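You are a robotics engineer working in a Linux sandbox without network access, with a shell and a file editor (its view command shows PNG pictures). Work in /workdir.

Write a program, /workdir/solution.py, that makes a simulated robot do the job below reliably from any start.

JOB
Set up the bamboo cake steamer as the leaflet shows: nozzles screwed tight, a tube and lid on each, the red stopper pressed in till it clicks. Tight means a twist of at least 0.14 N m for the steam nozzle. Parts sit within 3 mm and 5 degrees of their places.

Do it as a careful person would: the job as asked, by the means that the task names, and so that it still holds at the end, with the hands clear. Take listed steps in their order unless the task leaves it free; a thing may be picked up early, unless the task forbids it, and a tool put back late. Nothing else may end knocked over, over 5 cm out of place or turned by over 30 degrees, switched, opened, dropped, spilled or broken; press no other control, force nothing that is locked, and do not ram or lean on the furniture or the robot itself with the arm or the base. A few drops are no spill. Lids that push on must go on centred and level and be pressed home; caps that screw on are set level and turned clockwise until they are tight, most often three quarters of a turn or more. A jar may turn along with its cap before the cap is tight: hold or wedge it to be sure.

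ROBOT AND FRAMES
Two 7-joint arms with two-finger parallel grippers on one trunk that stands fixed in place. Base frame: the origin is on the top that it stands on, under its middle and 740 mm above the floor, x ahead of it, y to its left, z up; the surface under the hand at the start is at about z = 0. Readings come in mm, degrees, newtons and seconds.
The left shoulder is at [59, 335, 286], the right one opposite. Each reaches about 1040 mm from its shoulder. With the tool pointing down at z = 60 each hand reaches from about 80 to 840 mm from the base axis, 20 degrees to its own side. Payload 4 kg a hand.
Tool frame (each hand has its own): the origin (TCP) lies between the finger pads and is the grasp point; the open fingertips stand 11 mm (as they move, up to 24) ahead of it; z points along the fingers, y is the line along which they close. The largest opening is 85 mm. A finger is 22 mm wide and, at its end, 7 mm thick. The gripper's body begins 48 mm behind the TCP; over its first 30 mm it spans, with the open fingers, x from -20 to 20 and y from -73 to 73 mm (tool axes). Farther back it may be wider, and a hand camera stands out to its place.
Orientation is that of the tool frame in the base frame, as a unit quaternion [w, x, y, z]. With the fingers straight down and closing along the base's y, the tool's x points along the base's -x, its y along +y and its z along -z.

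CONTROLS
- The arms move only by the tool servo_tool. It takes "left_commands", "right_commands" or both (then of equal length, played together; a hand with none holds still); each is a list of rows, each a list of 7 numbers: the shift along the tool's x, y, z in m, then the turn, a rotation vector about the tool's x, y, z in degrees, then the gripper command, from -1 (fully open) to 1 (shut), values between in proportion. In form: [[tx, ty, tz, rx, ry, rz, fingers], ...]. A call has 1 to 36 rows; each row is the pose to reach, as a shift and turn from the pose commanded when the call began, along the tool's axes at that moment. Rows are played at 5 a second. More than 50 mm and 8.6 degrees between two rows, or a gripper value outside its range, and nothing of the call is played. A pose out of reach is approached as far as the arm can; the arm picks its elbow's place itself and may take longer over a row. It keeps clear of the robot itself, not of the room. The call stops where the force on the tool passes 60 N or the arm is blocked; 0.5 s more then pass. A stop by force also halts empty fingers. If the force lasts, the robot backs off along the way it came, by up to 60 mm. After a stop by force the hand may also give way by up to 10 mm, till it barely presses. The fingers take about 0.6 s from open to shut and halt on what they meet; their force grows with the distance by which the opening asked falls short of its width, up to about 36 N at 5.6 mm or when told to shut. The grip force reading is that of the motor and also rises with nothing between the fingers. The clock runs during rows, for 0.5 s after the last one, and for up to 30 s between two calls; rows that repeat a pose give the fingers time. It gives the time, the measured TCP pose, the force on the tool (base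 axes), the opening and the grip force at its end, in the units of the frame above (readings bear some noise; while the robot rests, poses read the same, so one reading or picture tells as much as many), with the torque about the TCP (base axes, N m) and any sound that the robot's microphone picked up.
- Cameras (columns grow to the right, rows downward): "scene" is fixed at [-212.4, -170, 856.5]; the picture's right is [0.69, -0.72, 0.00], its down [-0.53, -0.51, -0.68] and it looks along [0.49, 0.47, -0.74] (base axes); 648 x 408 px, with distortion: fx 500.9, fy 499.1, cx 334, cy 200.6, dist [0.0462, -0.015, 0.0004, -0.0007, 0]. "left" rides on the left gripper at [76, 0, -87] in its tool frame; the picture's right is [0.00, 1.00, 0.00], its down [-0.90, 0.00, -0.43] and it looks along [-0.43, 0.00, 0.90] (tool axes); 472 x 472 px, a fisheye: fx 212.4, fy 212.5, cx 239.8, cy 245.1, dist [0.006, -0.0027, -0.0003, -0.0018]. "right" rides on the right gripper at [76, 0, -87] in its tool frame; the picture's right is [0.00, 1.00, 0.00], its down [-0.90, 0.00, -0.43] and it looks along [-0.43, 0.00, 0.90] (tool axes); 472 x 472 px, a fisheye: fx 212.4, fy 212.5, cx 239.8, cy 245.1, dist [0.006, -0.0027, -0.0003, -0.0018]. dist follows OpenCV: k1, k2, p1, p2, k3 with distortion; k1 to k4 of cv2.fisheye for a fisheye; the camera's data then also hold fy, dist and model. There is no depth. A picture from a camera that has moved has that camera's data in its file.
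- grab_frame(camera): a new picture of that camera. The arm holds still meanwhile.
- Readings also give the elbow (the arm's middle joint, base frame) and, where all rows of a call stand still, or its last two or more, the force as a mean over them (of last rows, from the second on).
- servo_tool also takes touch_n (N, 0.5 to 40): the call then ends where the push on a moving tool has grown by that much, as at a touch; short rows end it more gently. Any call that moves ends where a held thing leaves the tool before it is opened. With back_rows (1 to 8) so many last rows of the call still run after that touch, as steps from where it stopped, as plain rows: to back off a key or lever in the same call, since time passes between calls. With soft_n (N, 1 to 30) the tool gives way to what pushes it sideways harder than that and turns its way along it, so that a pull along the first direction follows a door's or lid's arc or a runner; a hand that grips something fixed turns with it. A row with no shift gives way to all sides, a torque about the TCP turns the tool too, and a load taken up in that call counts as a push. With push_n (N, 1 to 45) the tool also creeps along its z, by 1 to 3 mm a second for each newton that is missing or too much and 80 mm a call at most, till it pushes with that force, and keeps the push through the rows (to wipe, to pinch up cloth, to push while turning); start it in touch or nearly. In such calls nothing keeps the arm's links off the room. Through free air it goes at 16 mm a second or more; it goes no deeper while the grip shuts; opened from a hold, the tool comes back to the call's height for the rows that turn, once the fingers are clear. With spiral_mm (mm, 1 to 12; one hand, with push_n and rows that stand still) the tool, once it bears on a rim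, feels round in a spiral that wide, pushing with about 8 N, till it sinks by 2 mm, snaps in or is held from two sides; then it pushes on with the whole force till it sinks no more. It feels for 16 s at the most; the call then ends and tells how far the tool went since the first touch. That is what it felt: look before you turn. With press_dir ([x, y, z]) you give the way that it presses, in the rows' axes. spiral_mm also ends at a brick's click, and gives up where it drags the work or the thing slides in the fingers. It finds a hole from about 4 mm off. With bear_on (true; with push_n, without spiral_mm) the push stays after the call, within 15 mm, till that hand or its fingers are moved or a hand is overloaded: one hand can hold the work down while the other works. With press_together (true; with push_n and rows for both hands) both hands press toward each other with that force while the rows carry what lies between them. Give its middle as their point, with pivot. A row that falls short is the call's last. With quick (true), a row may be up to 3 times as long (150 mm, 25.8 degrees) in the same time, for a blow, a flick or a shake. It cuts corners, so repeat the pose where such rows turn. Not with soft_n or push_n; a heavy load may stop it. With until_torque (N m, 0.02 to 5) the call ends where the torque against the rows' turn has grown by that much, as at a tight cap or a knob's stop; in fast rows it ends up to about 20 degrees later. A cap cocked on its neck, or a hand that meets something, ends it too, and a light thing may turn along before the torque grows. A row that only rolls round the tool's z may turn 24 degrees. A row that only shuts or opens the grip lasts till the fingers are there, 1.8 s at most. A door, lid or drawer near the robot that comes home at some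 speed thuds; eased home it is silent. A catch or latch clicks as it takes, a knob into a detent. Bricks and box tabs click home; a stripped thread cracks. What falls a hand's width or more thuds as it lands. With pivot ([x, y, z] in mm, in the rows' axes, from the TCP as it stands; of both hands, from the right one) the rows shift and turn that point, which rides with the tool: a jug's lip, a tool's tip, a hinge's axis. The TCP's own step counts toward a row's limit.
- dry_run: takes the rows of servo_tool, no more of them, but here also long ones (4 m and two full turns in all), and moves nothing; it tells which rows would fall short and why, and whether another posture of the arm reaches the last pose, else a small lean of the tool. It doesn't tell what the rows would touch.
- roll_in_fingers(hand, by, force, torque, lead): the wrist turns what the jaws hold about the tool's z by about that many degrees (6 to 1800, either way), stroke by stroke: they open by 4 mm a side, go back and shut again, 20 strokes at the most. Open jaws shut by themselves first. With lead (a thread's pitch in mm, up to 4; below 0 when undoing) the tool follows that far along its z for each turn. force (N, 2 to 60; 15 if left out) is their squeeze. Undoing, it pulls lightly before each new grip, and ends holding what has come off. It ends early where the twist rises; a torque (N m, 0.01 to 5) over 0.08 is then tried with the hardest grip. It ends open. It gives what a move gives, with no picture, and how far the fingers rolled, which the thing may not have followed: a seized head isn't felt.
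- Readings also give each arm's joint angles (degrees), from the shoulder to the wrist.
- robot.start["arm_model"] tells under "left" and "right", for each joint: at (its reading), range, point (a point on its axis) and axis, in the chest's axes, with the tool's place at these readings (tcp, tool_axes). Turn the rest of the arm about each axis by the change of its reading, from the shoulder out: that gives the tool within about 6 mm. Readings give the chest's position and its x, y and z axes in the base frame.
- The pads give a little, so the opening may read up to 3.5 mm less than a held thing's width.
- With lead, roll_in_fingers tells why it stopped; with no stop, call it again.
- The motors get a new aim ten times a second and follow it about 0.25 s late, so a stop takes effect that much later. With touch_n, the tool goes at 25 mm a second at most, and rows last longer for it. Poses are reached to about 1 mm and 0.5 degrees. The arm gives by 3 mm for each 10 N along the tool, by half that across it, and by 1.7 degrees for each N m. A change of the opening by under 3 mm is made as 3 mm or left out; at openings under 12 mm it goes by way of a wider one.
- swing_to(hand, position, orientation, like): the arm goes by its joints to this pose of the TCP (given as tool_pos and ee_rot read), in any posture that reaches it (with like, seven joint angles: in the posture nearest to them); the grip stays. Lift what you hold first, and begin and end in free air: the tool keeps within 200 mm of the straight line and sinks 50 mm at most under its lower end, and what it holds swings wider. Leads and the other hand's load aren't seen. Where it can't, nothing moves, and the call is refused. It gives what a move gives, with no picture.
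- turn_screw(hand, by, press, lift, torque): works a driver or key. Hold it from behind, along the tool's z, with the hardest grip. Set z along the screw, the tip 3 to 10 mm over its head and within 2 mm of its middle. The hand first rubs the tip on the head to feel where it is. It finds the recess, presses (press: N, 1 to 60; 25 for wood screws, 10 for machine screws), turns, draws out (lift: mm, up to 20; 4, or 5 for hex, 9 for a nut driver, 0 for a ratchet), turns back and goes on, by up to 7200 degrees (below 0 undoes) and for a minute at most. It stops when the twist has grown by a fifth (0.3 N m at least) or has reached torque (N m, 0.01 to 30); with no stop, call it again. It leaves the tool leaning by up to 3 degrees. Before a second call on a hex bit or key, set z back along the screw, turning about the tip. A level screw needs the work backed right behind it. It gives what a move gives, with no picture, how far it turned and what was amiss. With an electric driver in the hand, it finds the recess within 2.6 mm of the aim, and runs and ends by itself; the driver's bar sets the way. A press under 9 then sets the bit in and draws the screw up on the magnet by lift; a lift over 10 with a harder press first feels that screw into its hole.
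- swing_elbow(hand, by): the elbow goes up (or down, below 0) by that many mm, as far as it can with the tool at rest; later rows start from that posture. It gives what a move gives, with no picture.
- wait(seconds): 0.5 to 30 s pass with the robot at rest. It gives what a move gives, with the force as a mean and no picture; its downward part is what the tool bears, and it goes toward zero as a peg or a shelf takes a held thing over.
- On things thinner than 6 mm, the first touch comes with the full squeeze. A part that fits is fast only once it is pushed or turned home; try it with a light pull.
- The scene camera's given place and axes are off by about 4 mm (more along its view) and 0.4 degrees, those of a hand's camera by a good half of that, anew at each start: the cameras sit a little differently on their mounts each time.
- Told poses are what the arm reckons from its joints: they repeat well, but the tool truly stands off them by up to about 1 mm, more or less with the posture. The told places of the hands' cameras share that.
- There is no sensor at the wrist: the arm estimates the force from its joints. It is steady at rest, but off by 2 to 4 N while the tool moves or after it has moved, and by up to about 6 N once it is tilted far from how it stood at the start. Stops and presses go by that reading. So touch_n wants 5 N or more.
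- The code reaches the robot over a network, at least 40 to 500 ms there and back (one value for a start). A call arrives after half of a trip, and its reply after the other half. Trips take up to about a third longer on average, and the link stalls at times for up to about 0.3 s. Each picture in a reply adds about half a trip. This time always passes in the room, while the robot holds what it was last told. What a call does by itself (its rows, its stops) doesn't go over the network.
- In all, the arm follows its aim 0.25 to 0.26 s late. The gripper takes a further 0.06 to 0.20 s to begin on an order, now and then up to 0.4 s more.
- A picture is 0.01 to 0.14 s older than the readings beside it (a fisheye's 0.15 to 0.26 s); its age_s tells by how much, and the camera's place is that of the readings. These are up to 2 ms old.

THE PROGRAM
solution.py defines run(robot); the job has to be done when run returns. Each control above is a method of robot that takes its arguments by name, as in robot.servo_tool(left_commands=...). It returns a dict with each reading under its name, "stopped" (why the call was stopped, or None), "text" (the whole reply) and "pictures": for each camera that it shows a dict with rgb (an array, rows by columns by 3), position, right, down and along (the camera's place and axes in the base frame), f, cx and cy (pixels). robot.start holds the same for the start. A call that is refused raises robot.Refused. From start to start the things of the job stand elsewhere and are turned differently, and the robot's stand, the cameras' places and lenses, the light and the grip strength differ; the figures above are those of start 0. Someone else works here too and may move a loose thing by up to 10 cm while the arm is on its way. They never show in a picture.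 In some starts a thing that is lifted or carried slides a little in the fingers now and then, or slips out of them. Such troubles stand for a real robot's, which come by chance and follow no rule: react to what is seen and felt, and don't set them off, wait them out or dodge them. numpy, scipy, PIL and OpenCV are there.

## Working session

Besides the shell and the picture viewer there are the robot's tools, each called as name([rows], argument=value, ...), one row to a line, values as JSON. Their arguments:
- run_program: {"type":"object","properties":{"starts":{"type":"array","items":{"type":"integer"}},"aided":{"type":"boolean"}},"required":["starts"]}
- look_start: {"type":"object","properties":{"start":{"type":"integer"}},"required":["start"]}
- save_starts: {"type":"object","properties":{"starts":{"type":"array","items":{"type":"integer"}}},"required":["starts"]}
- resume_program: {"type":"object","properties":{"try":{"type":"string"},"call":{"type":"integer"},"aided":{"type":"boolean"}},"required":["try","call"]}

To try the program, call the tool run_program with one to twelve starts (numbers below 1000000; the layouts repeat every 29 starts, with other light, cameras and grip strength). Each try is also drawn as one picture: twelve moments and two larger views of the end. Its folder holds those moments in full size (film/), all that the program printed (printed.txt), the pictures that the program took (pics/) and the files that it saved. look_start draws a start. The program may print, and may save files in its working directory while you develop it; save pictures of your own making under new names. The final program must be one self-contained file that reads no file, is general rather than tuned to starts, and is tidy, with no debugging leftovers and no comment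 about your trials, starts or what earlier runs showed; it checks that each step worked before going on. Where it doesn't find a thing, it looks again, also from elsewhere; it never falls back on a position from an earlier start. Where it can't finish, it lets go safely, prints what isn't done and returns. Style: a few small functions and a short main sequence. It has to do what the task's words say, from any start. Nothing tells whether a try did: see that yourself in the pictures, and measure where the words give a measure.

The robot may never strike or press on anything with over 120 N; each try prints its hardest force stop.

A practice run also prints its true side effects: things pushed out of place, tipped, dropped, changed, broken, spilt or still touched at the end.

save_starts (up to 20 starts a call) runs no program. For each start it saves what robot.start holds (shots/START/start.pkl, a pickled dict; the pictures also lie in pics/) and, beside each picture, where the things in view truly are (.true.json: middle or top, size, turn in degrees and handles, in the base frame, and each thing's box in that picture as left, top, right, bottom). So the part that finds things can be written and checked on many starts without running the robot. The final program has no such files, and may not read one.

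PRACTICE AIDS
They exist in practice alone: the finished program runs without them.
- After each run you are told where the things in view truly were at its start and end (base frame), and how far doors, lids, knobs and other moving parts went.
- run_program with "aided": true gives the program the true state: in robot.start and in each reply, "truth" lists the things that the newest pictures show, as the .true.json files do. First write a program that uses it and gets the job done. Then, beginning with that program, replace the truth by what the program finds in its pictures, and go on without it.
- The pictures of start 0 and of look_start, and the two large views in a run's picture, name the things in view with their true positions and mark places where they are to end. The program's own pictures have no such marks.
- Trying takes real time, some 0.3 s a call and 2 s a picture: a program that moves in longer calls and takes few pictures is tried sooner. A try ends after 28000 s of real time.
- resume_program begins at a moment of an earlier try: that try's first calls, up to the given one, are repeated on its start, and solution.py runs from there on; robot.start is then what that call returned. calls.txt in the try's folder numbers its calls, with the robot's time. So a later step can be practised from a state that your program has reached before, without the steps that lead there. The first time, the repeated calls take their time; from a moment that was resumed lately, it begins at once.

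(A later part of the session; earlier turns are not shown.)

```bash
cd /workdir && cat src/b_vision.py
```

```text
# ---------------------------------------------------------------- shapes

def turn(yaw, pitch=0.0):
    (cos_z, cos_y), (sin_z, sin_y) = np.cos(np.radians([yaw, pitch])), np.sin(np.radians([yaw, pitch]))
    return np.array([[cos_z * cos_y, -sin_z, cos_z * sin_y], [sin_z * cos_y, cos_z, sin_z * sin_y], [-sin_y, 0, cos_y]])


def heading(yaw):
    return turn(yaw)[:, 0]


def bearing_of(vector):
    return np.degrees(np.arctan2(vector[1], vector[0]))


def wrap(angle, period=360):
    return (angle + period / 2) % period - period / 2


def gap(a, b):
    """Level distance between two points."""
    return float(np.hypot(a[0] - b[0], a[1] - b[1]))


def band_points(band, count):
    angles = np.linspace(0, 2 * np.pi, count, endpoint=False)
    return np.vstack([np.c_[r * np.cos(angles), r * np.sin(angles), np.full(count, z)]
                      for z, r in (band[0:2], band[2:4])])


def hand_blocks(opening, cut=0.0):
    """Points that fill the hand, in its own frame: two pads, two links, the palm, the cameras, the wrist."""
    pad, tip = opening / 2, 24 - 13 * (opening / 85) ** 2
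    slabs = [((-11, 11, pad, pad + 9, cut - tip), (-11, 11, pad, pad + 14, 38 - tip)),
             ((-19, 19, pad, pad + 27, 42 - tip), (-19, 19, 10, 73, 72))]
    slabs += [[(back, front, -outer, -inner, z) for back, front, inner, outer, z in slab] for slab in slabs]
    slabs += [((-20, 20, -35, 35, 48), (-38, 38, -38, 38, 100)), ((-54, 100, -25, 25, 82), (-54, 100, -45, 45, 170)),
              ((-45, 45, -45, 45, 170), (-45, 45, -45, 45, HAND))]
    return [np.array([(x, y, z) for back, front, left, right, z in np.linspace(*slab, 4)
                      for x in np.linspace(back, front, 5) for y in np.linspace(left, right, 3)]) for slab in slabs]


class Part:
    """A round thing whose axis starts at foot and leans from upright toward a bearing."""

    def __init__(self, kind, foot, lean=0.0, bearing=0.0):
        self.kind, self.foot, self.lean, self.bearing = kind, np.array(foot, float), lean, bearing
        self.axes = turn(bearing, lean)
        self.length = BANDS[kind][-1][2]
        self.middle = self.at(self.length / 2)

    @classmethod
    def resting(cls, kind, middle, floor=0.0, lean=0.0, bearing=0.0):
        """The part at rest on a level surface, with its middle over a given point."""
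        part = cls(kind, (0, 0, 0), lean, bearing)
        return part.moved([*(middle[:2] - part.middle[:2]), floor - part.points()[:, 2].min()])

    def at(self, height):
        return self.foot + height * self.axes[:, 2]

    def place(self, local):
        return self.foot + local @ self.axes.T

    def points(self):
        return self.place(np.vstack([band_points(band, 12) for band in BANDS[self.kind]]))

    def moved(self, shift, lean=0.0, bearing=0.0):
        """The part shifted, and turned about its middle."""
        lean, bearing = self.lean + lean, self.bearing + bearing
        return Part(self.kind, self.middle + shift - turn(bearing, lean)[:, 2] * self.length / 2, lean, bearing)

    def carried(self, pose):
        """Where a part given in a hand's own frame is with the hand at a pose."""
        return Part(self.kind, pose[:3] + turn(*pose[3:]) @ self.foot, self.lean + pose[4], pose[3])


def along_chest(chest, offset, z):
    """The point at a given height over the middle line of the chest, which is (x, y, yaw)."""
    return np.array([chest[0], chest[1], z]) + offset * heading(chest[2])


def on_plate(chest, point):
    return bool(np.all(np.abs((point - along_chest(chest, 0, 0)) @ turn(chest[2]))[:2] < PLATE_HALF))


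# ---------------------------------------------------------------- pictures

def sample(image, pixels):
    return map_coordinates(image, [pixels[..., 1], pixels[..., 0]], order=1)


def colour_layers(rgb):
    """How warm, how red and how light each pixel is beside the table, which is the bluest thing in view."""
    shades = np.log(rgb + 6)
    warm, light = shades[..., 0] - shades[..., 2], shades.mean(axis=2)
    lit = light > np.percentile(light, 85) - 0.7
    shades -= np.median(shades[lit & (warm < np.percentile(warm[lit], 12) + 0.06)], axis=0)
    return shades[..., 0] - shades[..., 2], shades[..., 0] - shades[..., 1], shades.mean(axis=2)


def colour_masks(warm, red, light):
    table = (warm < 0.16) & (red < 0.1) & (light > -1.0)
    is_red = (red > 0.55) & (red > 0.62 * warm)
    yellow, dark = ((warm > 0.62) | (warm - red > 0.27) & (light > 0.25)) & ~is_red, light < -0.55
    sunk = cv2.morphologyEx(light, cv2.MORPH_BLACKHAT, np.ones((25, 25)))
    usual = cv2.medianBlur(np.uint8(np.clip(warm * 100, 0, 255)), 41) / 100
    masks = dict(table=table, red=is_red, yellow=yellow, dark=dark | (sunk > 0.5), brass=warm > usual + 0.15,
                 steel=~(table | yellow | is_red | dark), bamboo=(warm > 0.35) & ~is_red,
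                 knob=~(yellow | is_red) & (dark | (sunk > 0.4)))
    return {name: mask.astype(np.float32) for name, mask in masks.items()}


class View:
    """A picture of a hand's fisheye, taken at a pose and with an opening of that hand."""

    def __init__(self, picture, pose, opening, error):
        self.picture, self.pose = picture, pose
        self.mount(error)
        smooth = cv2.GaussianBlur(picture["rgb"].astype(np.float32), (0, 0), 0.7)
        self.layers, self.masks = cv2.split(smooth), colour_masks(*colour_layers(smooth))
        rows, columns = np.indices(self.layers[0].shape)
        self.clear = np.float32(np.hypot(columns - picture["cx"], rows - picture["cy"]) < 1.06 * picture["f"])
        for block in hand_blocks(opening)[:5]:
            self.clear *= 1 - cv2.dilate(self.shadow(pose[:3] + block @ turn(*pose[3:]).T), np.ones((5, 5)))

    def mount(self, error):
        """Corrects the told place of the camera by a shift and a turn in its own axes."""
        told = np.array([self.picture[name] for name in ("right", "down", "along")])
        self.eye = self.picture["position"] + error[:3] @ told
        self.axes = Rotation.from_rotvec(error[3:], degrees=True).as_matrix() @ told
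        return self

    def stretch(self, angle):
        return np.polyval([*self.picture["dist"][::-1], 1], angle ** 2)

    def project(self, points):
        lens, local = self.picture, (points - self.eye) @ self.axes.T
        aside = np.hypot(local[..., 0], local[..., 1]) + 1e-9
        angle = np.minimum(np.arctan2(aside, local[..., 2]), 1.6)
        scale = angle * self.stretch(angle) / aside
        return local[..., :2] * scale[..., None] * (lens["f"], lens["fy"]) + (lens["cx"], lens["cy"])

    def locate(self, pixel, z):
        """Where the ray of a pixel meets the height z."""
        lens = self.picture
        flat = (np.array(pixel) - (lens["cx"], lens["cy"])) / (lens["f"], lens["fy"])
        angle = radius = np.hypot(*flat) + 1e-9
        for _ in range(4):
            angle = radius / self.stretch(angle)
        ray = np.r_[flat / radius * np.sin(angle), np.cos(angle)] @ self.axes
        return self.eye + ray * (z - self.eye[2]) / min(ray[2], -1e-3)

    def scale(self, point):
        """Pixels for each mm at a point."""
        return self.picture["f"] / np.linalg.norm(point - self.eye)

    def shadow(self, points):
        """The mask of the pixels that a convex body covers."""
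        return cv2.fillConvexPoly(np.zeros_like(self.clear), cv2.convexHull(np.int32(self.project(points))), 1)

    def share(self, colour, points):
        """The share of the points that show in a colour."""
        return sample(self.masks[colour], self.project(points)).mean()

    def shows(self, part):
        """Whether a part would be in plain view."""
        return sample(self.clear, self.project(part.points())).mean() > 0.9

    def blobs(self, colour):
        """The middle pixel and the radius of each blob of a colour."""
        depth = cv2.distanceTransform(np.uint8(self.masks[colour] * self.clear), cv2.DIST_L2, 3)
        depth = cv2.GaussianBlur(depth, (0, 0), 1)
        return [(pixel[::-1], depth[tuple(pixel)])
                for pixel in np.argwhere((depth == maximum_filter(depth, 11)) & (depth > 0.5))]

    def outlines(self, part):
        """The convex outline of each band, the farthest first: (colour, points on the part, pixels)."""
        level = (self.eye - part.foot) @ part.axes[:, 2]
        found = []
        for band in sorted(BANDS[part.kind], key=lambda band: -max(band[0] - level, level - band[2])):
            local = band_points(band, 48)
            pixels = self.project(part.place(local)).astype(np.float32)
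            hull = cv2.convexHull(pixels, returnPoints=False)[:, 0]
            found.append((band[4], local[hull], pixels[hull]))
        return found


# ---------------------------------------------------------------- finding things

def match(view, part, search, ground=None):
    """Slides the part's colours, and those of the ground round it, over the picture by up to search mm.
    Gives the best score, from 0 to 1, and the part at that place."""
    outlines, scale = view.outlines(part), view.scale(part.middle)
    pixels = np.vstack([outline[2] for outline in outlines])
    rim, reach = 2 + max(2, round(4 * scale)), round(search * scale)
    corner = np.floor(pixels.min(axis=0)).astype(int) - rim - 1
    size = np.ceil(pixels.max(axis=0)).astype(int) + rim + 2 - corner
    colours = sorted({outline[0] for outline in outlines})
    labels = np.zeros(size[::-1], np.uint8)
    for colour, _, outline in outlines:
        cv2.fillConvexPoly(labels, np.int32((outline - corner) * 16), colours.index(colour) + 1, shift=4)
    regions = [(colour, np.maximum(cv2.GaussianBlur(np.float32(labels == index + 1), (0, 0), 1.2) - 0.6, 0))
               for index, colour in enumerate(colours)]
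    distance = cv2.distanceTransform(np.uint8(labels == 0), cv2.DIST_L2, 3)
    regions += [(ground, np.float32((distance > 2) & (distance <= rim)))] if ground else []
    window = np.float32([[1, 0, reach - corner[0]], [0, 1, reach - corner[1]]])
    score = np.ones((2 * reach + 1, 2 * reach + 1))
    for colour, region in regions:
        if np.count_nonzero(region) > 0.03 * np.count_nonzero(labels):
            patch = cv2.warpAffine(view.masks[colour], window, tuple(map(int, size + 2 * reach)))
            score *= cv2.matchTemplate(patch, region / region.sum(), cv2.TM_CCORR)
    shift = np.array(cv2.minMaxLoc(cv2.GaussianBlur(score, (0, 0), 1.5))[3])
    middle = view.locate(view.project(part.middle) + shift - reach, part.middle[2])
    return score[shift[1], shift[0]], part.moved(middle - part.middle)


def edges(view, part, search):
    """Pairs the part's outline with the nearest sharp edges. Gives points on the part, the outline's normals
    there, the edges' pixels, and the number of points that were tried."""
    outlines, points, normals = view.outlines(part), [], []
    for index, (colour, local, pixels) in enumerate(outlines):
        covers = [other[2] for k, other in enumerate(outlines) if k > index or (k < index and other[0] == colour)]
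        for a, b, p, q in zip(local, np.roll(local, -1, axis=0), pixels, np.roll(pixels, -1, axis=0)):
            length = np.linalg.norm(q - p) + 1e-6
            normal = np.array([q[1] - p[1], p[0] - q[0]]) / length
            count = max(1, round(length / 3))
            for t in (np.arange(count) + 0.5) / count:
                outside = tuple(map(float, p + t * (q - p) + normal))
                if all(cv2.pointPolygonTest(cover, outside, False) < 0 for cover in covers):
                    points.append(a + t * (b - a))
                    normals.append(normal)
    points, normals = np.array(points), np.array(normals)
    pixels = view.project(part.place(points))
    steps = np.arange(-search - 1, search + 1.01, 0.25)
    lines = pixels[:, None] + steps[:, None] * normals[:, None]
    red, green, blue = (sample(layer, lines) for layer in view.layers)
    profiles = np.array([red - blue, red - green, 0.6 * green]) / (green.mean(axis=1, keepdims=True) + 20)
    slope = np.linalg.norm(profiles[..., 8:] - profiles[..., :-8], axis=0)
    steps, rows = steps[4:-4], np.arange(len(points))
    best = np.argmax(slope * np.exp(-0.5 * (steps / search) ** 2), axis=1)
    weights = np.maximum(slope - 0.7 * slope[rows, best, None], 0) * (np.abs(steps - steps[best, None]) <= 1.5)
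    found = pixels + (weights @ steps / (weights.sum(axis=1) + 1e-9))[:, None] * normals
    clear = sample(view.clear, pixels) > 0.9
    sharp = clear & (slope[rows, best] > 0.08) & (np.abs(steps[best]) < search)
    return points[sharp], normals[sharp], found[sharp], clear.sum()


def fit_edges(view, model, spread, searches=(5, 3, 2)):
    """Finds the values, about 0 within spread, for which the part model(values) lies on the picture's edges.
    Gives them, and how well its outline then lies on the edges, from 0 to 1."""
    def misses(trial):
        return ((view.project(model(trial).place(points)) - found) * normals).sum(axis=1)

    values = np.zeros(len(spread))
    for search in searches:
        points, normals, found, tried = edges(view, model(values), search)
        values = least_squares(lambda trial: np.r_[misses(trial), trial / spread], values, loss="cauchy",
                               f_scale=search / 4, x_scale=spread, max_nfev=12).x
    return values, np.exp(-misses(values) ** 2).sum() / max(tried, 20)


def settle(view, part, search, ground=None):
    """Fits a part to the picture by its colours and then by its edges. Gives the score of each, and the part."""
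    score, near = match(view, part, search, ground)

    def model(values):
        return near.moved([*values[:2], 0], bearing=values[2])

    values, quality = fit_edges(view, model, (10, 10, 20))
    return score, quality, model(values)


def sight(view, part, search):
    """The exact place of a part that is close by and within search mm of where it is expected, or None."""
    score, quality, exact = settle(view, part, search)
    return exact if score > 0.3 and quality > 0.35 else None


def guesses(view, kind, seed, floor, lean):
    """The likely ways in which a part with a given lean may rest near a pixel: (score, part)."""
    ground = "steel" if floor else "table"
    middle = view.locate(seed, Part.resting(kind, np.zeros(3), floor, lean).middle[2])
    ways = sorted((match(view, Part.resting(kind, middle, floor, lean, bearing), 28, ground)
                   for bearing in range(0, KINDS[kind].period if 0 < lean < 180 else 1, 24)), key=lambda way: -way[0])
    fits = [settle(view, part, 6, ground) for score, part in ways[:3] if score > 0.35]
    return [(score * quality - 0.1 * (lean == 180), part) for score, quality, part in fits]


def candidates(view, chest, upset, taken):
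    """Scored guesses at the blobs not yet taken. Kinds that may be upset are also tried fallen and on the chest."""
    for colour, kinds, radius in (("yellow", ("tube", "nozzle"), 4), ("red", ("stopper",), 1.5), ("knob", ("lid",), 2)):
        for (seed, size), kind in product(view.blobs(colour), kinds):
            up = kind in upset and on_plate(chest, view.locate(seed, PLATE_Z + 15))
            spot = view.locate(seed, PLATE_Z * up + 15)
            if (gap(spot, view.eye) < 1.6 * (view.eye[2] - PLATE_Z * up) and (up or view.share("table", spot + RING) > 0.3)
                    and radius < size / view.scale(spot) < 28 and not taken[seed[1], seed[0]]):
                for lean in (0, *KINDS[kind].rests) if kind in upset else (0,):
                    yield from guesses(view, kind, seed, PLATE_Z * up, lean)


def find_parts(view, cell):
    """The loose parts in a picture. Where it is a near thing, a part is taken to rest as it did before."""
    def merit(guess):
        score, part = guess
        return score + 0.05 * any(known.lean == part.lean and gap(known.middle, part.middle) < 15 for known in cell.loose)

    parts, taken = [], sum((view.shadow(part.points()) for part in cell.fitted()), 1 - view.clear)
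    for score, part in sorted(candidates(view, cell.chest, cell.upset, taken), key=merit, reverse=True):
        area = view.shadow(part.points())
        if score > FOUND and np.count_nonzero(area * taken) < 0.3 * area.sum():
            parts.append(part)
            taken += area
    return parts


def find_chest(view, tops):
    """Looks for the kinds on top of the four seats in a row on a plain plate. Gives the chest or None."""
    first, last = ([view.locate(seed, z) for seed, _ in view.blobs(colour)] for colour, z in map(BLOBS.get, tops[1::2]))
    length = np.linspace(-145, 145, 12)
    plate, beyond, end = (np.array(list(product(xs, ys, [0])))
                          for xs, ys in ((length, (-55, 55)), (length, (-100, 100)), ((128, 140), (-55, -40, 40, 55))))
    best, least = None, 0.4
    for a, b in product(first, last):
        if abs(gap(a, b) - (SEATS[1] - SEATS[3])) < 8:
            chest = np.r_[((a + b) / 2 - SEATS[2] * heading(bearing_of(a - b)))[:2], bearing_of(a - b)]
            centre, axes = along_chest(chest, 0, PLATE_Z), turn(chest[2])
            score = view.share("steel", centre + plate @ axes.T) ** 2 * (view.share("steel", centre + end @ axes.T) > 0.5)
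            score *= min(view.share("table", centre + beyond @ axes.T) / 0.25, 1)
            for offset, kind in zip(SEATS, tops):
                if score > least:
                    score *= match(view, Part(kind, along_chest(chest, offset, HOME[kind])), 6)[0]
            best, least = (chest, score) if score > least else (best, least)
    return best
```

```bash
cd /workdir && cat src/c_world.py src/d_arm.py
```

```text
# ---------------------------------------------------------------- the work place

class Cell:
    """The robot with its latest readings, and what is known of the things before it."""

    def __init__(self, robot):
        self.robot, self.readings, self.heard = robot, dict(robot.start), ""
        self.arms = [Arm(self, "left"), Arm(self, "right")]
        self.working = self.arms[0]
        self.chest, self.backward, self.loose, self.views, self.upset = None, None, [], [], set()
        self.bare = np.zeros(len(SPOTS), bool)
        self.stacks, self.done = [["neck"], ["stud"], ["stud"], ["stud"]], set()
        for arm in self.arms:
            self.note(arm.view(robot.start["pictures"][arm.side]))

    def call(self, control, **arguments):
        try:
            reply = getattr(self.robot, control)(**arguments)
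        except self.robot.Refused as refusal:
            raise Setback(f"{control} was refused: {refusal}") from refusal
        self.readings.update(reply)
        self.heard += str(reply.get("heard") or "")
        return reply

    def studs(self):
        """The seats of the nozzles, from right to left."""
        return (1, 2, 3) if self.chest is None or heading(self.chest[2])[1] < 0 else (3, 2, 1)

    def steps_left(self):
        steps = [("stopper", 0), *product(("nozzle", "tube", "lid"), self.studs())]
        return [step for step in steps if step not in self.done]

    def behind(self, points):
        """How far points are beyond the middle line of the chest, toward the leaflet."""
        return (points - along_chest(self.chest, 0, 0)) @ self.backward

    def leaflet(self):
        """The stretch behind the chest in which the leaflet stands, as a list of obstacles."""
        return [] if self.backward is None else [(*(self.chest + 290 * self.backward), 300, 120, 0, 265)]

    def seated(self, seat, kind, z=None):
        """A part on a seat, with its foot at home or at a given height."""
        return Part(kind, along_chest(self.chest, SEATS[seat], z or HOME[kind]))

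    def fitted(self):
        stacks = [] if self.chest is None else self.stacks
        return [self.seated(seat, kind) for seat, stack in enumerate(stacks) for kind in stack]

    def tops(self):
        return [stack[-1] for stack in self.stacks]

    def top(self, seat):
        return self.seated(seat, self.tops()[seat])

    def note(self, view):
        """Takes what a picture shows into the record: the chest, if it isn't known, loose parts and bare table."""
        views = [view]
        if self.chest is None:
            self.views.append(view)
            self.chest, self.loose, views = find_chest(view, self.tops()), [], self.views
        for each in views:
            for part in find_parts(each, self):
                self.forget(part)
                self.loose.append(part)
        self.bare |= sample(view.masks["table"] * view.clear, view.project(SPOTS[:, None] + RING)).mean(axis=1) > 0.9

    def forget(self, part):
        self.loose = [other for other in self.loose if gap(other.middle, part.middle) > 35]

    def lacks(self, kinds):
        """Whether the chest or any part of these kinds has yet to be found."""
        known = [part.kind for part in self.loose] + sum(self.stacks, [])
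        return self.chest is None or any(known.count(kind) < KINDS[kind].count for kind in kinds)

    def obstacles(self, arm, but=None):
        """All that an arm must keep off, but for what is in one part's place, as rows like those of STAND."""
        rows = STAND + [(0, 0, 0, 2000, 2000, 0, 0)] + [(*each.shoulder[:2], 0, 0, 0, 60, 340) for each in self.arms]
        rows += [(*each.parking[:2], 0, 0, 0, 120, 900) for each in self.arms if each is not arm]
        if self.chest is not None:
            rows += [(*self.chest, *PLATE_HALF, 0, PLATE_Z), (*self.chest, *HANDLE_HALF, 0, HANDLE_Z)]
        rows += [(*part.middle[:2], part.bearing, np.sin(np.radians(part.lean)) * part.length / 2, 0,
                  max(band[1] for band in BANDS[part.kind]), part.points()[:, 2].max())
                 for part in self.loose + self.fitted() if but is None or gap(part.middle, but.middle) > 20]
        return np.array(rows)


def distances(points, obstacles):
    """How far each point is beside, and how far above, each obstacle."""
    x, y, yaw, length, width, rim, top = obstacles.T
    local = np.subtract.outer(points[:, 0] + 1j * points[:, 1], x + 1j * y) * np.exp(-1j * np.radians(yaw))
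    beside = np.hypot(np.maximum(abs(local.real) - length, 0), np.maximum(abs(local.imag) - width, 0)) - rim
    return beside, np.subtract.outer(points[:, 2], top)


def room(points, pose, obstacles):
    """The least room round points of a hand at a pose. What they just pass over counts as well clear."""
    beside, above = distances(pose[:3] + points @ turn(*pose[3:]).T, obstacles)
    return np.maximum(beside, above + 20 * (above > 7)).min()


def raised(pose, up, back=0.0):
    """The pose higher up, and drawn back from its camera side."""
    return pose + np.r_[-back * heading(pose[3])[:2], up, 0, 0]


def swerve(part, yaw):
    """By how much a lying part is turned from a bearing."""
    return wrap(part.bearing - yaw, 180) if 0 < part.lean < 180 else 0.0


def spread(part):
    """The opening with which the fingers go down round a part."""
    return (KINDS[part.kind].girth if part.lean else KINDS[part.kind].width) + 22


def grip_on(part, lean):
    """A part in the hand's own frame as it is to be gripped, leaning by so much from the hand's axis."""
    kind, axis = KINDS[part.kind], turn(0, lean)[:, 2]
    if part.lean:
        return Part(part.kind, (0, 0, -14.5) - kind.waist * axis, lean)
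    return Part(part.kind, (0, 0, -12) - (kind.grip + 11 * (abs(axis).sum() - 1)) * axis, lean)


def shortfall(held):
    """By how much a held part still leans when the hand has pitched it as near upright as it can."""
    return held.lean + np.clip(-held.lean, *PITCH_RANGE)


def pose_for(held, part, yaw):
    """The pose at which what the hand holds is in the place of a part."""
    lean = np.copysign(part.lean, np.cos(np.radians(yaw - part.bearing)))
    pitch = wrap(lean - held.lean, KINDS[part.kind].period)
    return np.r_[part.middle - turn(yaw, pitch) @ held.middle, yaw, pitch]


# ---------------------------------------------------------------- an arm

class Arm:
    def __init__(self, cell, side):
        self.cell, self.side, self.sign = cell, side, 1 if side == "left" else -1
        self.shoulder = np.array([60.0, 330.0 * self.sign, 286.0])
        self.across = np.array([0.0, -660.0 * self.sign, 0.0])
        self.parking = self.outpost(35, 370, 300)
        self.camera_error, self.asked_opening, self.held, self.origin = np.zeros(6), 85.0, None, None

    def read(self, name):
        return np.array(self.cell.readings[f"{self.side}_{name}"], float)

    def tool_axes(self):
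        return Rotation.from_quat(np.roll(self.read("ee_rot"), -1)).as_matrix()

    def pose(self):
        axes = self.tool_axes() @ TO_TOOL
        return np.r_[self.read("tool_pos"), bearing_of(axes[:, 1]) - 90, bearing_of((axes[2, 2], -axes[2, 0]))]

    def outpost(self, bearing, radius, z):
        """The pose straight down at a bearing from the shoulder, counted toward the arm's own side."""
        return np.r_[(self.shoulder + radius * heading(self.sign * bearing))[:2], z, self.sign * bearing, 0]

    def wrist(self, pose):
        """The wrist as seen from the shoulder."""
        return pose[:3] + HAND * turn(*pose[3:])[:, 2] - self.shoulder

    def joints(self, pose):
        """The joint angles for a pose with the elbow straight up, or None if it is out of easy reach."""
        wrist = self.wrist(pose)
        span, bearing = np.linalg.norm(wrist), bearing_of(wrist)
        if not 255 < span < 705 or not -88 < self.sign * bearing < 125 or gap(wrist, self.across) < 140:
            return None
        elbow = np.degrees(np.arccos((span ** 2 - UPPER_ARM ** 2 - FOREARM ** 2) / (2 * UPPER_ARM * FOREARM)))
        shoulder = np.degrees(np.arccos(wrist[2] / span) - np.arcsin(FOREARM / span * np.sin(np.radians(elbow))))
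        rest = turn(bearing, shoulder + elbow).T @ turn(*pose[3:]) @ np.diag([-1, 1, -1])
        twist, roll = bearing_of(rest[:, 2]), bearing_of((-rest[2, 0], rest[2, 1]))
        bend = np.degrees(np.arccos(np.clip(rest[2, 2], -1, 1)))
        if bend > 110 or abs(twist) > 100 or abs(roll) > 150:
            return None
        return np.array([-self.sign * bearing, shoulder, 0, elbow, self.sign * twist, bend, self.sign * roll])

    def strain(self, pose, joints):
        """How awkward a pose is: far rolled or twisted, stretched out, or close to the other arm."""
        _, _, _, elbow, twist, _, roll = np.abs(joints)
        return (0.1 * abs(joints[6] - self.read("joint angles")[6]) + 0.3 * max(roll - 100, 0) + 0.3 * twist
                + 0.5 * max(55 - elbow, 0) + 0.5 * max(260 - gap(self.wrist(pose), self.across), 0))

    def stance(self, held, part, opening, away):
        """The best pose that puts what is held in a part's place and can be raised by away: (cost, pose)."""
        obstacles, hand = self.cell.obstacles(self, part), np.vstack(hand_blocks(opening, cut=10))
        ways = []
        for offset in range(0, 360, 15):
            pose = pose_for(held, part, part.bearing + offset)
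            askew = abs(swerve(part, pose[3]))
            fits = PITCH_RANGE[0] - 1 < pose[4] < PITCH_RANGE[1] + 1 and (askew < 40 or part.length < 40)
            joints = self.joints(pose) if fits else None
            if joints is not None:
                ways.append((self.strain(pose, joints) + 5 * askew + 250 * (askew > 20), pose))
        best = (np.inf, None)
        for cost, pose in sorted(ways, key=lambda way: way[0]):
            clear = raised(pose, *away)
            if cost < best[0] and self.joints(clear) is not None:
                least = min(room(hand, pose, obstacles), room(hand, clear, obstacles),
                            room(held.points(), clear, obstacles) + 12 * (not away[1]))
                beyond = self.cell.behind(pose[:3] + hand @ turn(*pose[3:]).T).max()
                cost += 3 * max(30 - least, 0) + max(beyond - 130, 0)
                best = (cost, pose) if least > 7 and cost < best[0] else best
        return best

    def route(self, goal):
        """Poses that lead to a goal: up, across over all that is in the way, and down."""
        start = self.pose()
        a, b = self.wrist(start), self.wrist(goal)
        roll = -self.sign * self.read("joint angles")[6]
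        rolls = roll + wrap(start[3] - bearing_of(a) - roll), wrap(goal[3] - bearing_of(b))
        count = int(max(gap(a, b) / 35, abs(rolls[1] - rolls[0]) / 7, abs(goal[4] - start[4]) / 7)) + 2
        points = np.vstack(hand_blocks(self.read("opening")) + ([self.held.points()] if self.held else []))
        obstacles = self.cell.obstacles(self)
        obstacles = np.array([*obstacles[obstacles[:, 6] < 300], *self.cell.leaflet()])
        poses = []
        for t in np.linspace(0, 1, count):
            wrist = a + t * (b - a)
            for shoulder in np.zeros(3), self.across:
                keep = min(265, gap(a, shoulder), gap(b, shoulder))
                wrist[:2] += (wrist - shoulder)[:2] * max(keep / gap(wrist, shoulder) - 1, 0)
            angles = bearing_of(wrist) + np.interp(t, (0, 1), rolls), start[4] + t * (goal[4] - start[4])
            pose = np.r_[self.shoulder + wrist - HAND * turn(*angles)[:, 2], angles]
            beside, above = distances(pose[:3] + points @ turn(*angles).T, obstacles)
            least = np.where(obstacles[:, 6] == 0, 45 if self.held else 92, 18)
            poses.append(raised(pose, max((least - above)[beside < 22].max(), 0)))
        poses = np.array(poses)
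        steps = np.abs(np.subtract.outer(np.arange(count), np.arange(count)))
        poses[:, 2] = (poses[:, 2] - 30 * np.maximum(steps - 1, 0)).max(axis=1)
        return [*poses, goal]

    def servo(self, poses, **options):
        """Plays one row for each pose."""
        axes, origin = self.tool_axes(), self.read("tool_pos")
        rows = [[*((pose[:3] - origin) @ axes / 1000),
                 *Rotation.from_matrix(axes.T @ turn(*pose[3:]) @ TO_TOOL).as_rotvec(degrees=True),
                 1 - 2 * self.asked_opening / 85] for pose in poses]
        return self.cell.call("servo_tool", **{f"{self.side}_commands": np.array(rows).tolist()}, **options)

    def follow(self, corners, **options):
        """Goes in straight lines through poses. Tells whether something stopped it."""
        poses = [self.pose()]
        for corner in corners:
            change = corner - poses[-1]
            change[3] = wrap(change[3])
            count = max(np.linalg.norm(change[:3]) / 45, np.hypot(*change[3:]) / 7.6)
            poses += list(np.linspace(poses[-1], poses[-1] + change, int(count) + 2)[1:])
        return any(self.servo(poses[first:first + 20], **options)["stopped"]
                   for first in range(1, len(poses), 20) if self.is_at(poses[first - 1], 5))

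    def is_at(self, pose, within):
        off = self.pose() - pose
        return np.linalg.norm(off[:3]) < within and np.hypot(wrap(off[3]), off[4]) < within

    def swing(self, pose):
        """Goes to a pose by the joints, ending with the elbow straight up."""
        orientation = np.roll(Rotation.from_matrix(turn(*pose[3:]) @ TO_TOOL).as_quat(), 1)
        self.cell.call("swing_to", hand=self.side, position=pose[:3].tolist(), orientation=orientation.tolist(),
                       like=self.joints(pose).tolist())

    def go(self, pose):
        """Travels to a pose, once the other arm is out of the way."""
        for other in self.cell.arms:
            if other is not self and pose is not self.parking and not other.is_at(other.parking, 30):
                other.go(other.parking)
        self.cell.working = self
        for _ in range(3):
            stopped = self.follow(self.route(pose))
            self.check_hold()
            if stopped or np.linalg.norm(self.read("contact_force")) > 9:
                raise Setback("the arm met something on its way")
            if abs(self.read("joint angles")[2]) > 30:
                self.cell.call("swing_elbow", hand=self.side, by=100)
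            if self.is_at(pose, 4):
                return
        self.follow([raised(self.pose(), max(340 - self.pose()[2], 0))])
        self.swing(raised(self.parking, 40))
        raise Setback("the arm does not get there")

    def set_fingers(self, opening):
        self.asked_opening = opening
        self.servo([self.pose()])

    def check_hold(self):
        if self.held and self.read("opening") < 10:
            kind, self.held = self.held.kind, None
            self.cell.upset.add(kind)
            raise Setback(f"the {kind} is not in the fingers")

    def view(self, picture):
        return View(picture, self.pose(), self.read("opening"), self.camera_error)

    def look(self):
        self.cell.call("wait", seconds=0.5)
        return self.view(self.cell.call("grab_frame", camera=self.side)["pictures"][self.side])
```

```bash
cd /workdir && cat src/e_skills.py
```

```text
# ---------------------------------------------------------------- looking round

def overlook(arm, point):
    """A pose high over a point, or as near as is in easy reach."""
    way = point - arm.shoulder
    return arm.outpost(arm.sign * bearing_of(way), np.clip(np.hypot(*way[:2]) - 20, 300, 560), 310)


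def survey(cell, kinds):
    """Looks from one place after another until the chest and all parts of these kinds are found."""
    ends = [] if cell.chest is None else [along_chest(cell.chest, offset, 0) for offset in (0, -190, 190)]
    places = [(cell.working, overlook(cell.working, end)) for end in ends]
    places += [(arm, arm.outpost(bearing, radius, 300)) for arm in cell.arms
               for bearing, radius in ((35, 370), (-10, 330), (-60, 330), (-25, 520), (70, 330))]
    for arm, pose in places:
        if cell.lacks(kinds):
            arm.go(pose)
            cell.note(arm.look())


def calibrate(arm):
    """Finds how the hand's camera truly sits, and where the chest is, by looking at it from four sides."""
    cell = arm.cell
    spot = min((cell.top(seat).foot for seat in range(4)), key=lambda foot: abs(gap(foot, arm.shoulder) - 450))
    poses = [np.r_[spot[:2], 175, bearing_of(spot - arm.shoulder) + roll, 0] for roll in (-120, -40, 40, 120)]
    if any(arm.joints(pose) is None for pose in poses):
        return
    marks = []
    for pose in poses:
        arm.go(pose)
        view = arm.look()
        cell.note(view)
        found = {seat: sight(view, cell.top(seat), 20) for seat in range(4) if view.shows(cell.top(seat))}
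        marks += [(view, seat, part.middle[2], view.project(part.middle)) for seat, part in found.items() if part]

    def misses(values):
        return np.concatenate([view.mount(values[3:]).project(along_chest(cell.chest + values[:3], SEATS[seat], z)) - pixel
                               for view, seat, z, pixel in marks] + [values[3:] / (8, 8, 8, 1, 1, 1)])

    fit = least_squares(misses, np.zeros(9), loss="soft_l1", f_scale=0.3) if len(marks) > 5 else None
    if fit is None or np.percentile(np.abs(fit.fun), 75) > 1:
        find_chest_again(arm)
    cell.chest, arm.camera_error = cell.chest + fit.x[:3], fit.x[3:]


def find_chest_again(arm):
    """Looks for the chest from high over where it was, and gives up the present attempt."""
    cell = arm.cell
    arm.go(overlook(arm, along_chest(cell.chest, 0, 0)))
    chest = find_chest(arm.look(), cell.tops())
    cell.chest = cell.chest if chest is None else chest
    raise Setback("the chest is not where it was")


def look_over(arm, seat):
    """Looks at a seat from just above, and strikes from the record what is missing there."""
    cell, view = arm.cell, arm.look()
    while len(cell.stacks[seat]) > 1 and match(view, cell.top(seat), 12)[0] < 0.3:
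        kind = cell.stacks[seat].pop()
        cell.upset.add(kind)
        cell.done.discard((kind, seat))


# ---------------------------------------------------------------- picking and placing

def hover(part):
    """How far above its grip, and back from it, the hand looks at a part."""
    return max(60, 103 - part.at(KINDS[part.kind].grip)[2]), 0


def seat_stance(arm, held, seat):
    """The cost and the pose of setting a held part on a seat, and the way from there to where the hand looks."""
    top, part = arm.cell.top(seat), arm.cell.seated(seat, held.kind, KINDS[held.kind].set_on)
    away = (top.at(top.length)[2] - part.foot[2] + 22, 45)
    if abs(held.lean) > 14:
        return np.inf, None, away
    return *arm.stance(held, part, spread(part), away), away


def best_grip(cell, part, seat, leans=range(-170, 181, 10)):
    """The best way to take a part, best of all straight on to its seat: (cost, arm, held, pose)."""
    ways = []
    for arm, lean in product(cell.arms, leans):
        held = grip_on(part, lean)
        cost, pose = arm.stance(held, part, spread(part), hover(part))
        if pose is not None:
            short = abs(shortfall(held))
            cost += 2 * abs(pose[4]) + 4 * short + 200 * (short > KINDS[part.kind].rights)
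            cost += 15 * arm.is_at(arm.parking, 30) + 40 * (not arm.camera_error.any())
            ways.append((cost + (300 if part.lean else min(seat_stance(arm, held, seat)[0], 300)), arm, held, pose))
    return min(ways, key=lambda way: way[0], default=(np.inf, None, None, None))


def choose(cell, kind, seat):
    """The next part of a kind, upset ones first and then from right to left, with the way to take it."""
    for _ in range(2):
        survey(cell, [kind])
        parts = [part for part in cell.loose if part.kind == kind]
        for part in sorted(parts, key=lambda part: (part.foot[2] < 5, part.middle[1])):
            cost, *way = best_grip(cell, part, seat)
            if cost < np.inf:
                return part, *way
        cell.upset.add(kind)
        for part in parts:
            cell.forget(part)
    raise Unfinished(f"no {kind} is found within reach")


def approach(cell, kind, seat):
    """Brings a hand over a part and sights it from there. Gives the part, the arm, the grip and its pose."""
    for last in (False, False, True):
        part, arm, held, pose = choose(cell, kind, seat)
        arm.asked_opening = spread(part)
        arm.go(raised(pose, *hover(part)))
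        view = arm.look()
        cell.note(view)
        near = next((other for other in cell.loose if gap(other.middle, part.middle) < 35), part)
        exact = sight(view, part if last else near, 12)
        cell.forget(part)
        cell.loose += [exact] if exact else []
        if exact and (exact.kind, exact.lean) == (kind, part.lean) and gap(exact.middle, part.middle) < 20:
            turned = wrap(exact.bearing - part.bearing, KINDS[kind].period) * (0 < part.lean < 180)
            pose = pose_for(held, exact, pose[3] + turned)
            hand = np.vstack(hand_blocks(spread(part), cut=10))
            if abs(turned) < 30 and room(hand, pose, cell.obstacles(arm, exact)) > 2:
                return exact, arm, held, pose
        cell.upset.add(kind)
    raise Setback(f"the {kind} is not as it was seen")


def pick(cell, kind, seat):
    """Takes a part of a kind. Gives the arm that holds it."""
    part, arm, held, pose = approach(cell, kind, seat)
    if arm.follow([raised(pose, *hover(part)), pose], touch_n=9):
        cell.upset.add(kind)
        raise Setback("the fingers met something")
    arm.set_fingers(0)
    cell.forget(part)
    pose = arm.pose()
    arm.held = held.moved((part.middle - pose[:3]) @ turn(*pose[3:]) * (1, 0, 1) - held.middle)
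    arm.origin = (part, pose)
    arm.check_hold()
    return arm


def slide(arm, view):
    """How far the held part has slid across the line of sight since it was gripped."""
    part = arm.held.carried(view.pose)
    ray = (part.middle - view.eye) / np.linalg.norm(part.middle - view.eye)
    across = np.cross(ray, heading(view.pose[3] + 90))
    values, quality = fit_edges(view, lambda values: part.moved(values @ [across, ray]), (10, 10), (8, 5, 3, 2))
    return abs(values[0]) if quality > 0.35 else np.inf


def let_go(arm, rise):
    """Opens the fingers and draws the hand up."""
    arm.held = None
    arm.set_fingers(min(arm.read("opening") + 22, 85))
    arm.follow([raised(arm.pose(), rise)])


def free_spots(arm, seat):
    """Bare places on the table, those on the way to a seat first."""
    cell = arm.cell
    beside, _ = distances(SPOTS, np.array([row for row in cell.obstacles(arm) if row[6] > 0]))
    spots = SPOTS[cell.bare & (beside.min(axis=1) > 50) & (cell.behind(SPOTS) < 0)]
    return sorted(spots, key=lambda spot: gap(spot, cell.top(seat).foot) + gap(spot, arm.pose()))


def resting_place(arm, seat):
    """Where to put the held part for a better grip, upright if the hand can turn it that far: (part, pose).
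    Failing all else, it is the place from which it was taken."""
    held, kind, askew = arm.held, KINDS[arm.held.kind], swerve(arm.origin[0], arm.origin[1][3])
    rest = kind.rests[0] if abs(shortfall(held)) > kind.rights or abs(askew) > 20 else 0
    wanted = np.copysign(rest, held.lean) - held.lean
    held = held.moved(0, lean=wanted - np.clip(wanted, *PITCH_RANGE))
    least, best = np.inf, arm.origin
    for spot, bearing in product(free_spots(arm, seat)[:150], range(0, 360 if rest else 1, 45)):
        part = Part.resting(held.kind, spot, 0, rest, bearing)
        cost, pose = arm.stance(held, part.moved([0, 0, 12]), arm.read("opening") + 22, (50, 0))
        part = part.moved(0, bearing=askew)
        if cost < min(least, 100):
            cost += best_grip(arm.cell, part, seat, range(-80, 91, 10) if rest else (0, -10, 10))[0]
            least, best = min((least, best), (cost, (part, pose)), key=lambda way: way[0])
        if least < (580 if rest else 160):
            break
    return best


def set_down(arm, seat):
    """Lowers the held part until it or a fingertip is on the table, and lets it go."""
    part, pose = resting_place(arm, seat)
    points = np.r_[arm.held.points(), hand_blocks(arm.read("opening"))[0]] @ turn(*pose[3:]).T
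    pose[2] = part.points()[:, 2].min() - points[:, 2].min() - 0.5
    arm.go(raised(pose, 25))
    arm.follow([pose], touch_n=6)
    arm.check_hold()
    let_go(arm, 80)
    arm.cell.loose.append(part)


def insert(arm, seat):
    """Lowers the held part on to its seat, feeling round for it if need be. Tells whether it went on."""
    cell, kind = arm.cell, arm.held.kind
    _, pose, away = seat_stance(arm, arm.held, seat)
    if pose is None or arm.origin[0].lean or abs(arm.read("opening") - KINDS[kind].width) > 4:
        return False
    arm.go(raised(pose, *away))
    view = arm.look()
    found = sight(view, cell.top(seat), 20)
    if found is None:
        find_chest_again(arm)
    cell.chest[:2] += (found.foot - cell.top(seat).foot)[:2]
    if slide(arm, view) > 3:
        return False
    pose = pose_for(arm.held, cell.seated(seat, kind, KINDS[kind].set_on), pose[3])
    arm.follow([raised(pose, away[0]), raised(pose, away[0] - 15)])
    arm.follow([raised(pose, away[0] - 16)])
    arm.check_hold()
    arm.follow([raised(pose, -6)], touch_n=7)
    if arm.pose()[2] > pose[2] + 3:
        arm.servo([arm.pose()] * 2, push_n=8, spiral_mm=4, press_dir=(-arm.tool_axes()[2]).tolist())
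    arm.check_hold()
    if arm.pose()[2] > pose[2] + 3:
        arm.follow([raised(pose, away[0])])
        return False
    return True


def bring(cell, kind, seat):
    """Takes a part of a kind and sets it on a seat."""
    arm = cell.working if cell.working.held else pick(cell, kind, seat)
    cell.heard = ""
    if not insert(arm, seat):
        set_down(arm, seat)
        raise Setback("it needs a new grip")
    cell.stacks[seat].append(kind)
    let_go(arm, 30 if kind in ("stopper", "nozzle") else 60)


# ---------------------------------------------------------------- making fast

def reach(cell, holds, part, opening, height):
    """Brings a hand to some height over a part on the chest. Gives its arm, and its pose at the part."""
    ways = [(*arm.stance(held, part, opening, (60, 0)), arm) for arm, held in product(cell.arms, holds)]
    _, pose, arm = min(ways, key=lambda way: way[0] + 200 * (way[2] is not cell.working))
    if pose is None:
        raise Unfinished(f"the {part.kind} is out of reach")
    arm.asked_opening = opening
    arm.go(raised(pose, height))
    return arm, pose


def press_stopper(cell, seat):
    """Presses the stopper down with the shut fingertips, ever harder, until it clicks."""
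    stopper = cell.top(seat)
    tips = [Part("stopper", (0, 0, -24) - stopper.length * turn(0, lean)[:, 2], lean) for lean in (0, -10, 10)]
    arm, pose = reach(cell, tips, stopper, 0, 20)
    arm.follow([raised(pose, -6)], touch_n=6)
    for force in (20, 33, 45):
        if force == 20 or "snap" not in cell.heard:
            arm.servo([arm.pose()] * 6, push_n=force)
    arm.follow([raised(pose, 10)])
    arm.asked_opening = spread(stopper)
    arm.follow([raised(pose, 45)])
    if "snap" not in cell.heard:
        raise Setback("it has not clicked")


def screw_nozzle(cell, seat):
    """Turns the nozzle on a seat clockwise until the twist rises to well over what counts as tight."""
    nozzle = cell.seated(seat, "nozzle", 87)
    for _ in range(4):
        arm, pose = reach(cell, [grip_on(nozzle, 0)], nozzle, spread(nozzle), 30)
        if arm.follow([pose], touch_n=9):
            raise Setback("the fingers met something")
        reply = cell.call("roll_in_fingers", hand=arm.side, by=720, force=20, torque=TIGHT, lead=LEAD)
        arm.set_fingers(spread(nozzle))
        if "rose to" in reply["text"]:
            arm.follow([raised(arm.pose(), 60)])
            return
        arm.follow([raised(arm.pose(), 30)])
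    raise Setback("it does not come tight")


# ---------------------------------------------------------------- the job

def look_round(cell):
    for arm in cell.arms:
        if not arm.is_at(arm.parking, 30):
            arm.swing(arm.parking)
    survey(cell, KINDS)
    if cell.chest is None:
        raise Setback("the chest is not found")
    cell.backward = heading(cell.chest[2] + 90)
    if sum(cell.behind(part.middle) for part in cell.loose) > 0:
        cell.backward *= -1
    for arm in cell.arms:
        calibrate(arm)


def fit(cell, kind, seat):
    """Brings a part of a kind to a seat, unless it is there already, and makes it fast."""
    if kind not in cell.stacks[seat]:
        bring(cell, kind, seat)
    if kind == "stopper":
        press_stopper(cell, seat)
    if kind == "nozzle":
        screw_nozzle(cell, seat)
    look_over(cell.working, seat)
    if kind not in cell.stacks[seat]:
        raise Setback("it is not on its seat")
    cell.done.add((kind, seat))


def inspect(cell):
    """Makes sure that each tube still stands with its lid on."""
    for seat in cell.studs()[::-1]:
        lid = cell.seated(seat, "lid")
        arm, _ = reach(cell, [grip_on(lid, 0)], lid, 64, 60)
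        look_over(arm, seat)


def stand_back(cell):
    """Puts down what is held and takes the hands away."""
    if cell.working.held:
        set_down(cell.working, 0)
    cell.working.go(cell.working.parking)


def recover(cell):
    """After a setback: draws the working hand up and looks at what is below it."""
    arm = cell.working
    if not arm.held:
        arm.set_fingers(max(arm.read("opening"), 60))
    arm.follow([raised(arm.pose(), max(260 - arm.pose()[2], 0))])
    cell.note(arm.look())


def persist(cell, step, *arguments):
    """Takes a step, and takes it again after each setback. Tells whether it was done."""
    for attempt in range(ATTEMPTS):
        try:
            if attempt:
                recover(cell)
            step(cell, *arguments)
            return True
        except (Setback, Unfinished) as trouble:
            print(step.__name__, *arguments, "-", trouble)
            if isinstance(trouble, Unfinished):
                break
    return False


def run(robot):
    cell = Cell(robot)
    going = persist(cell, look_round)
    for _ in range(3):
        if going and cell.steps_left():
            going = all(persist(cell, fit, *step) for step in cell.steps_left()) and persist(cell, inspect)
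    persist(cell, stand_back)
    for kind, seat in cell.steps_left():
        print(f"Not done: the {kind} on seat {seat}")
```

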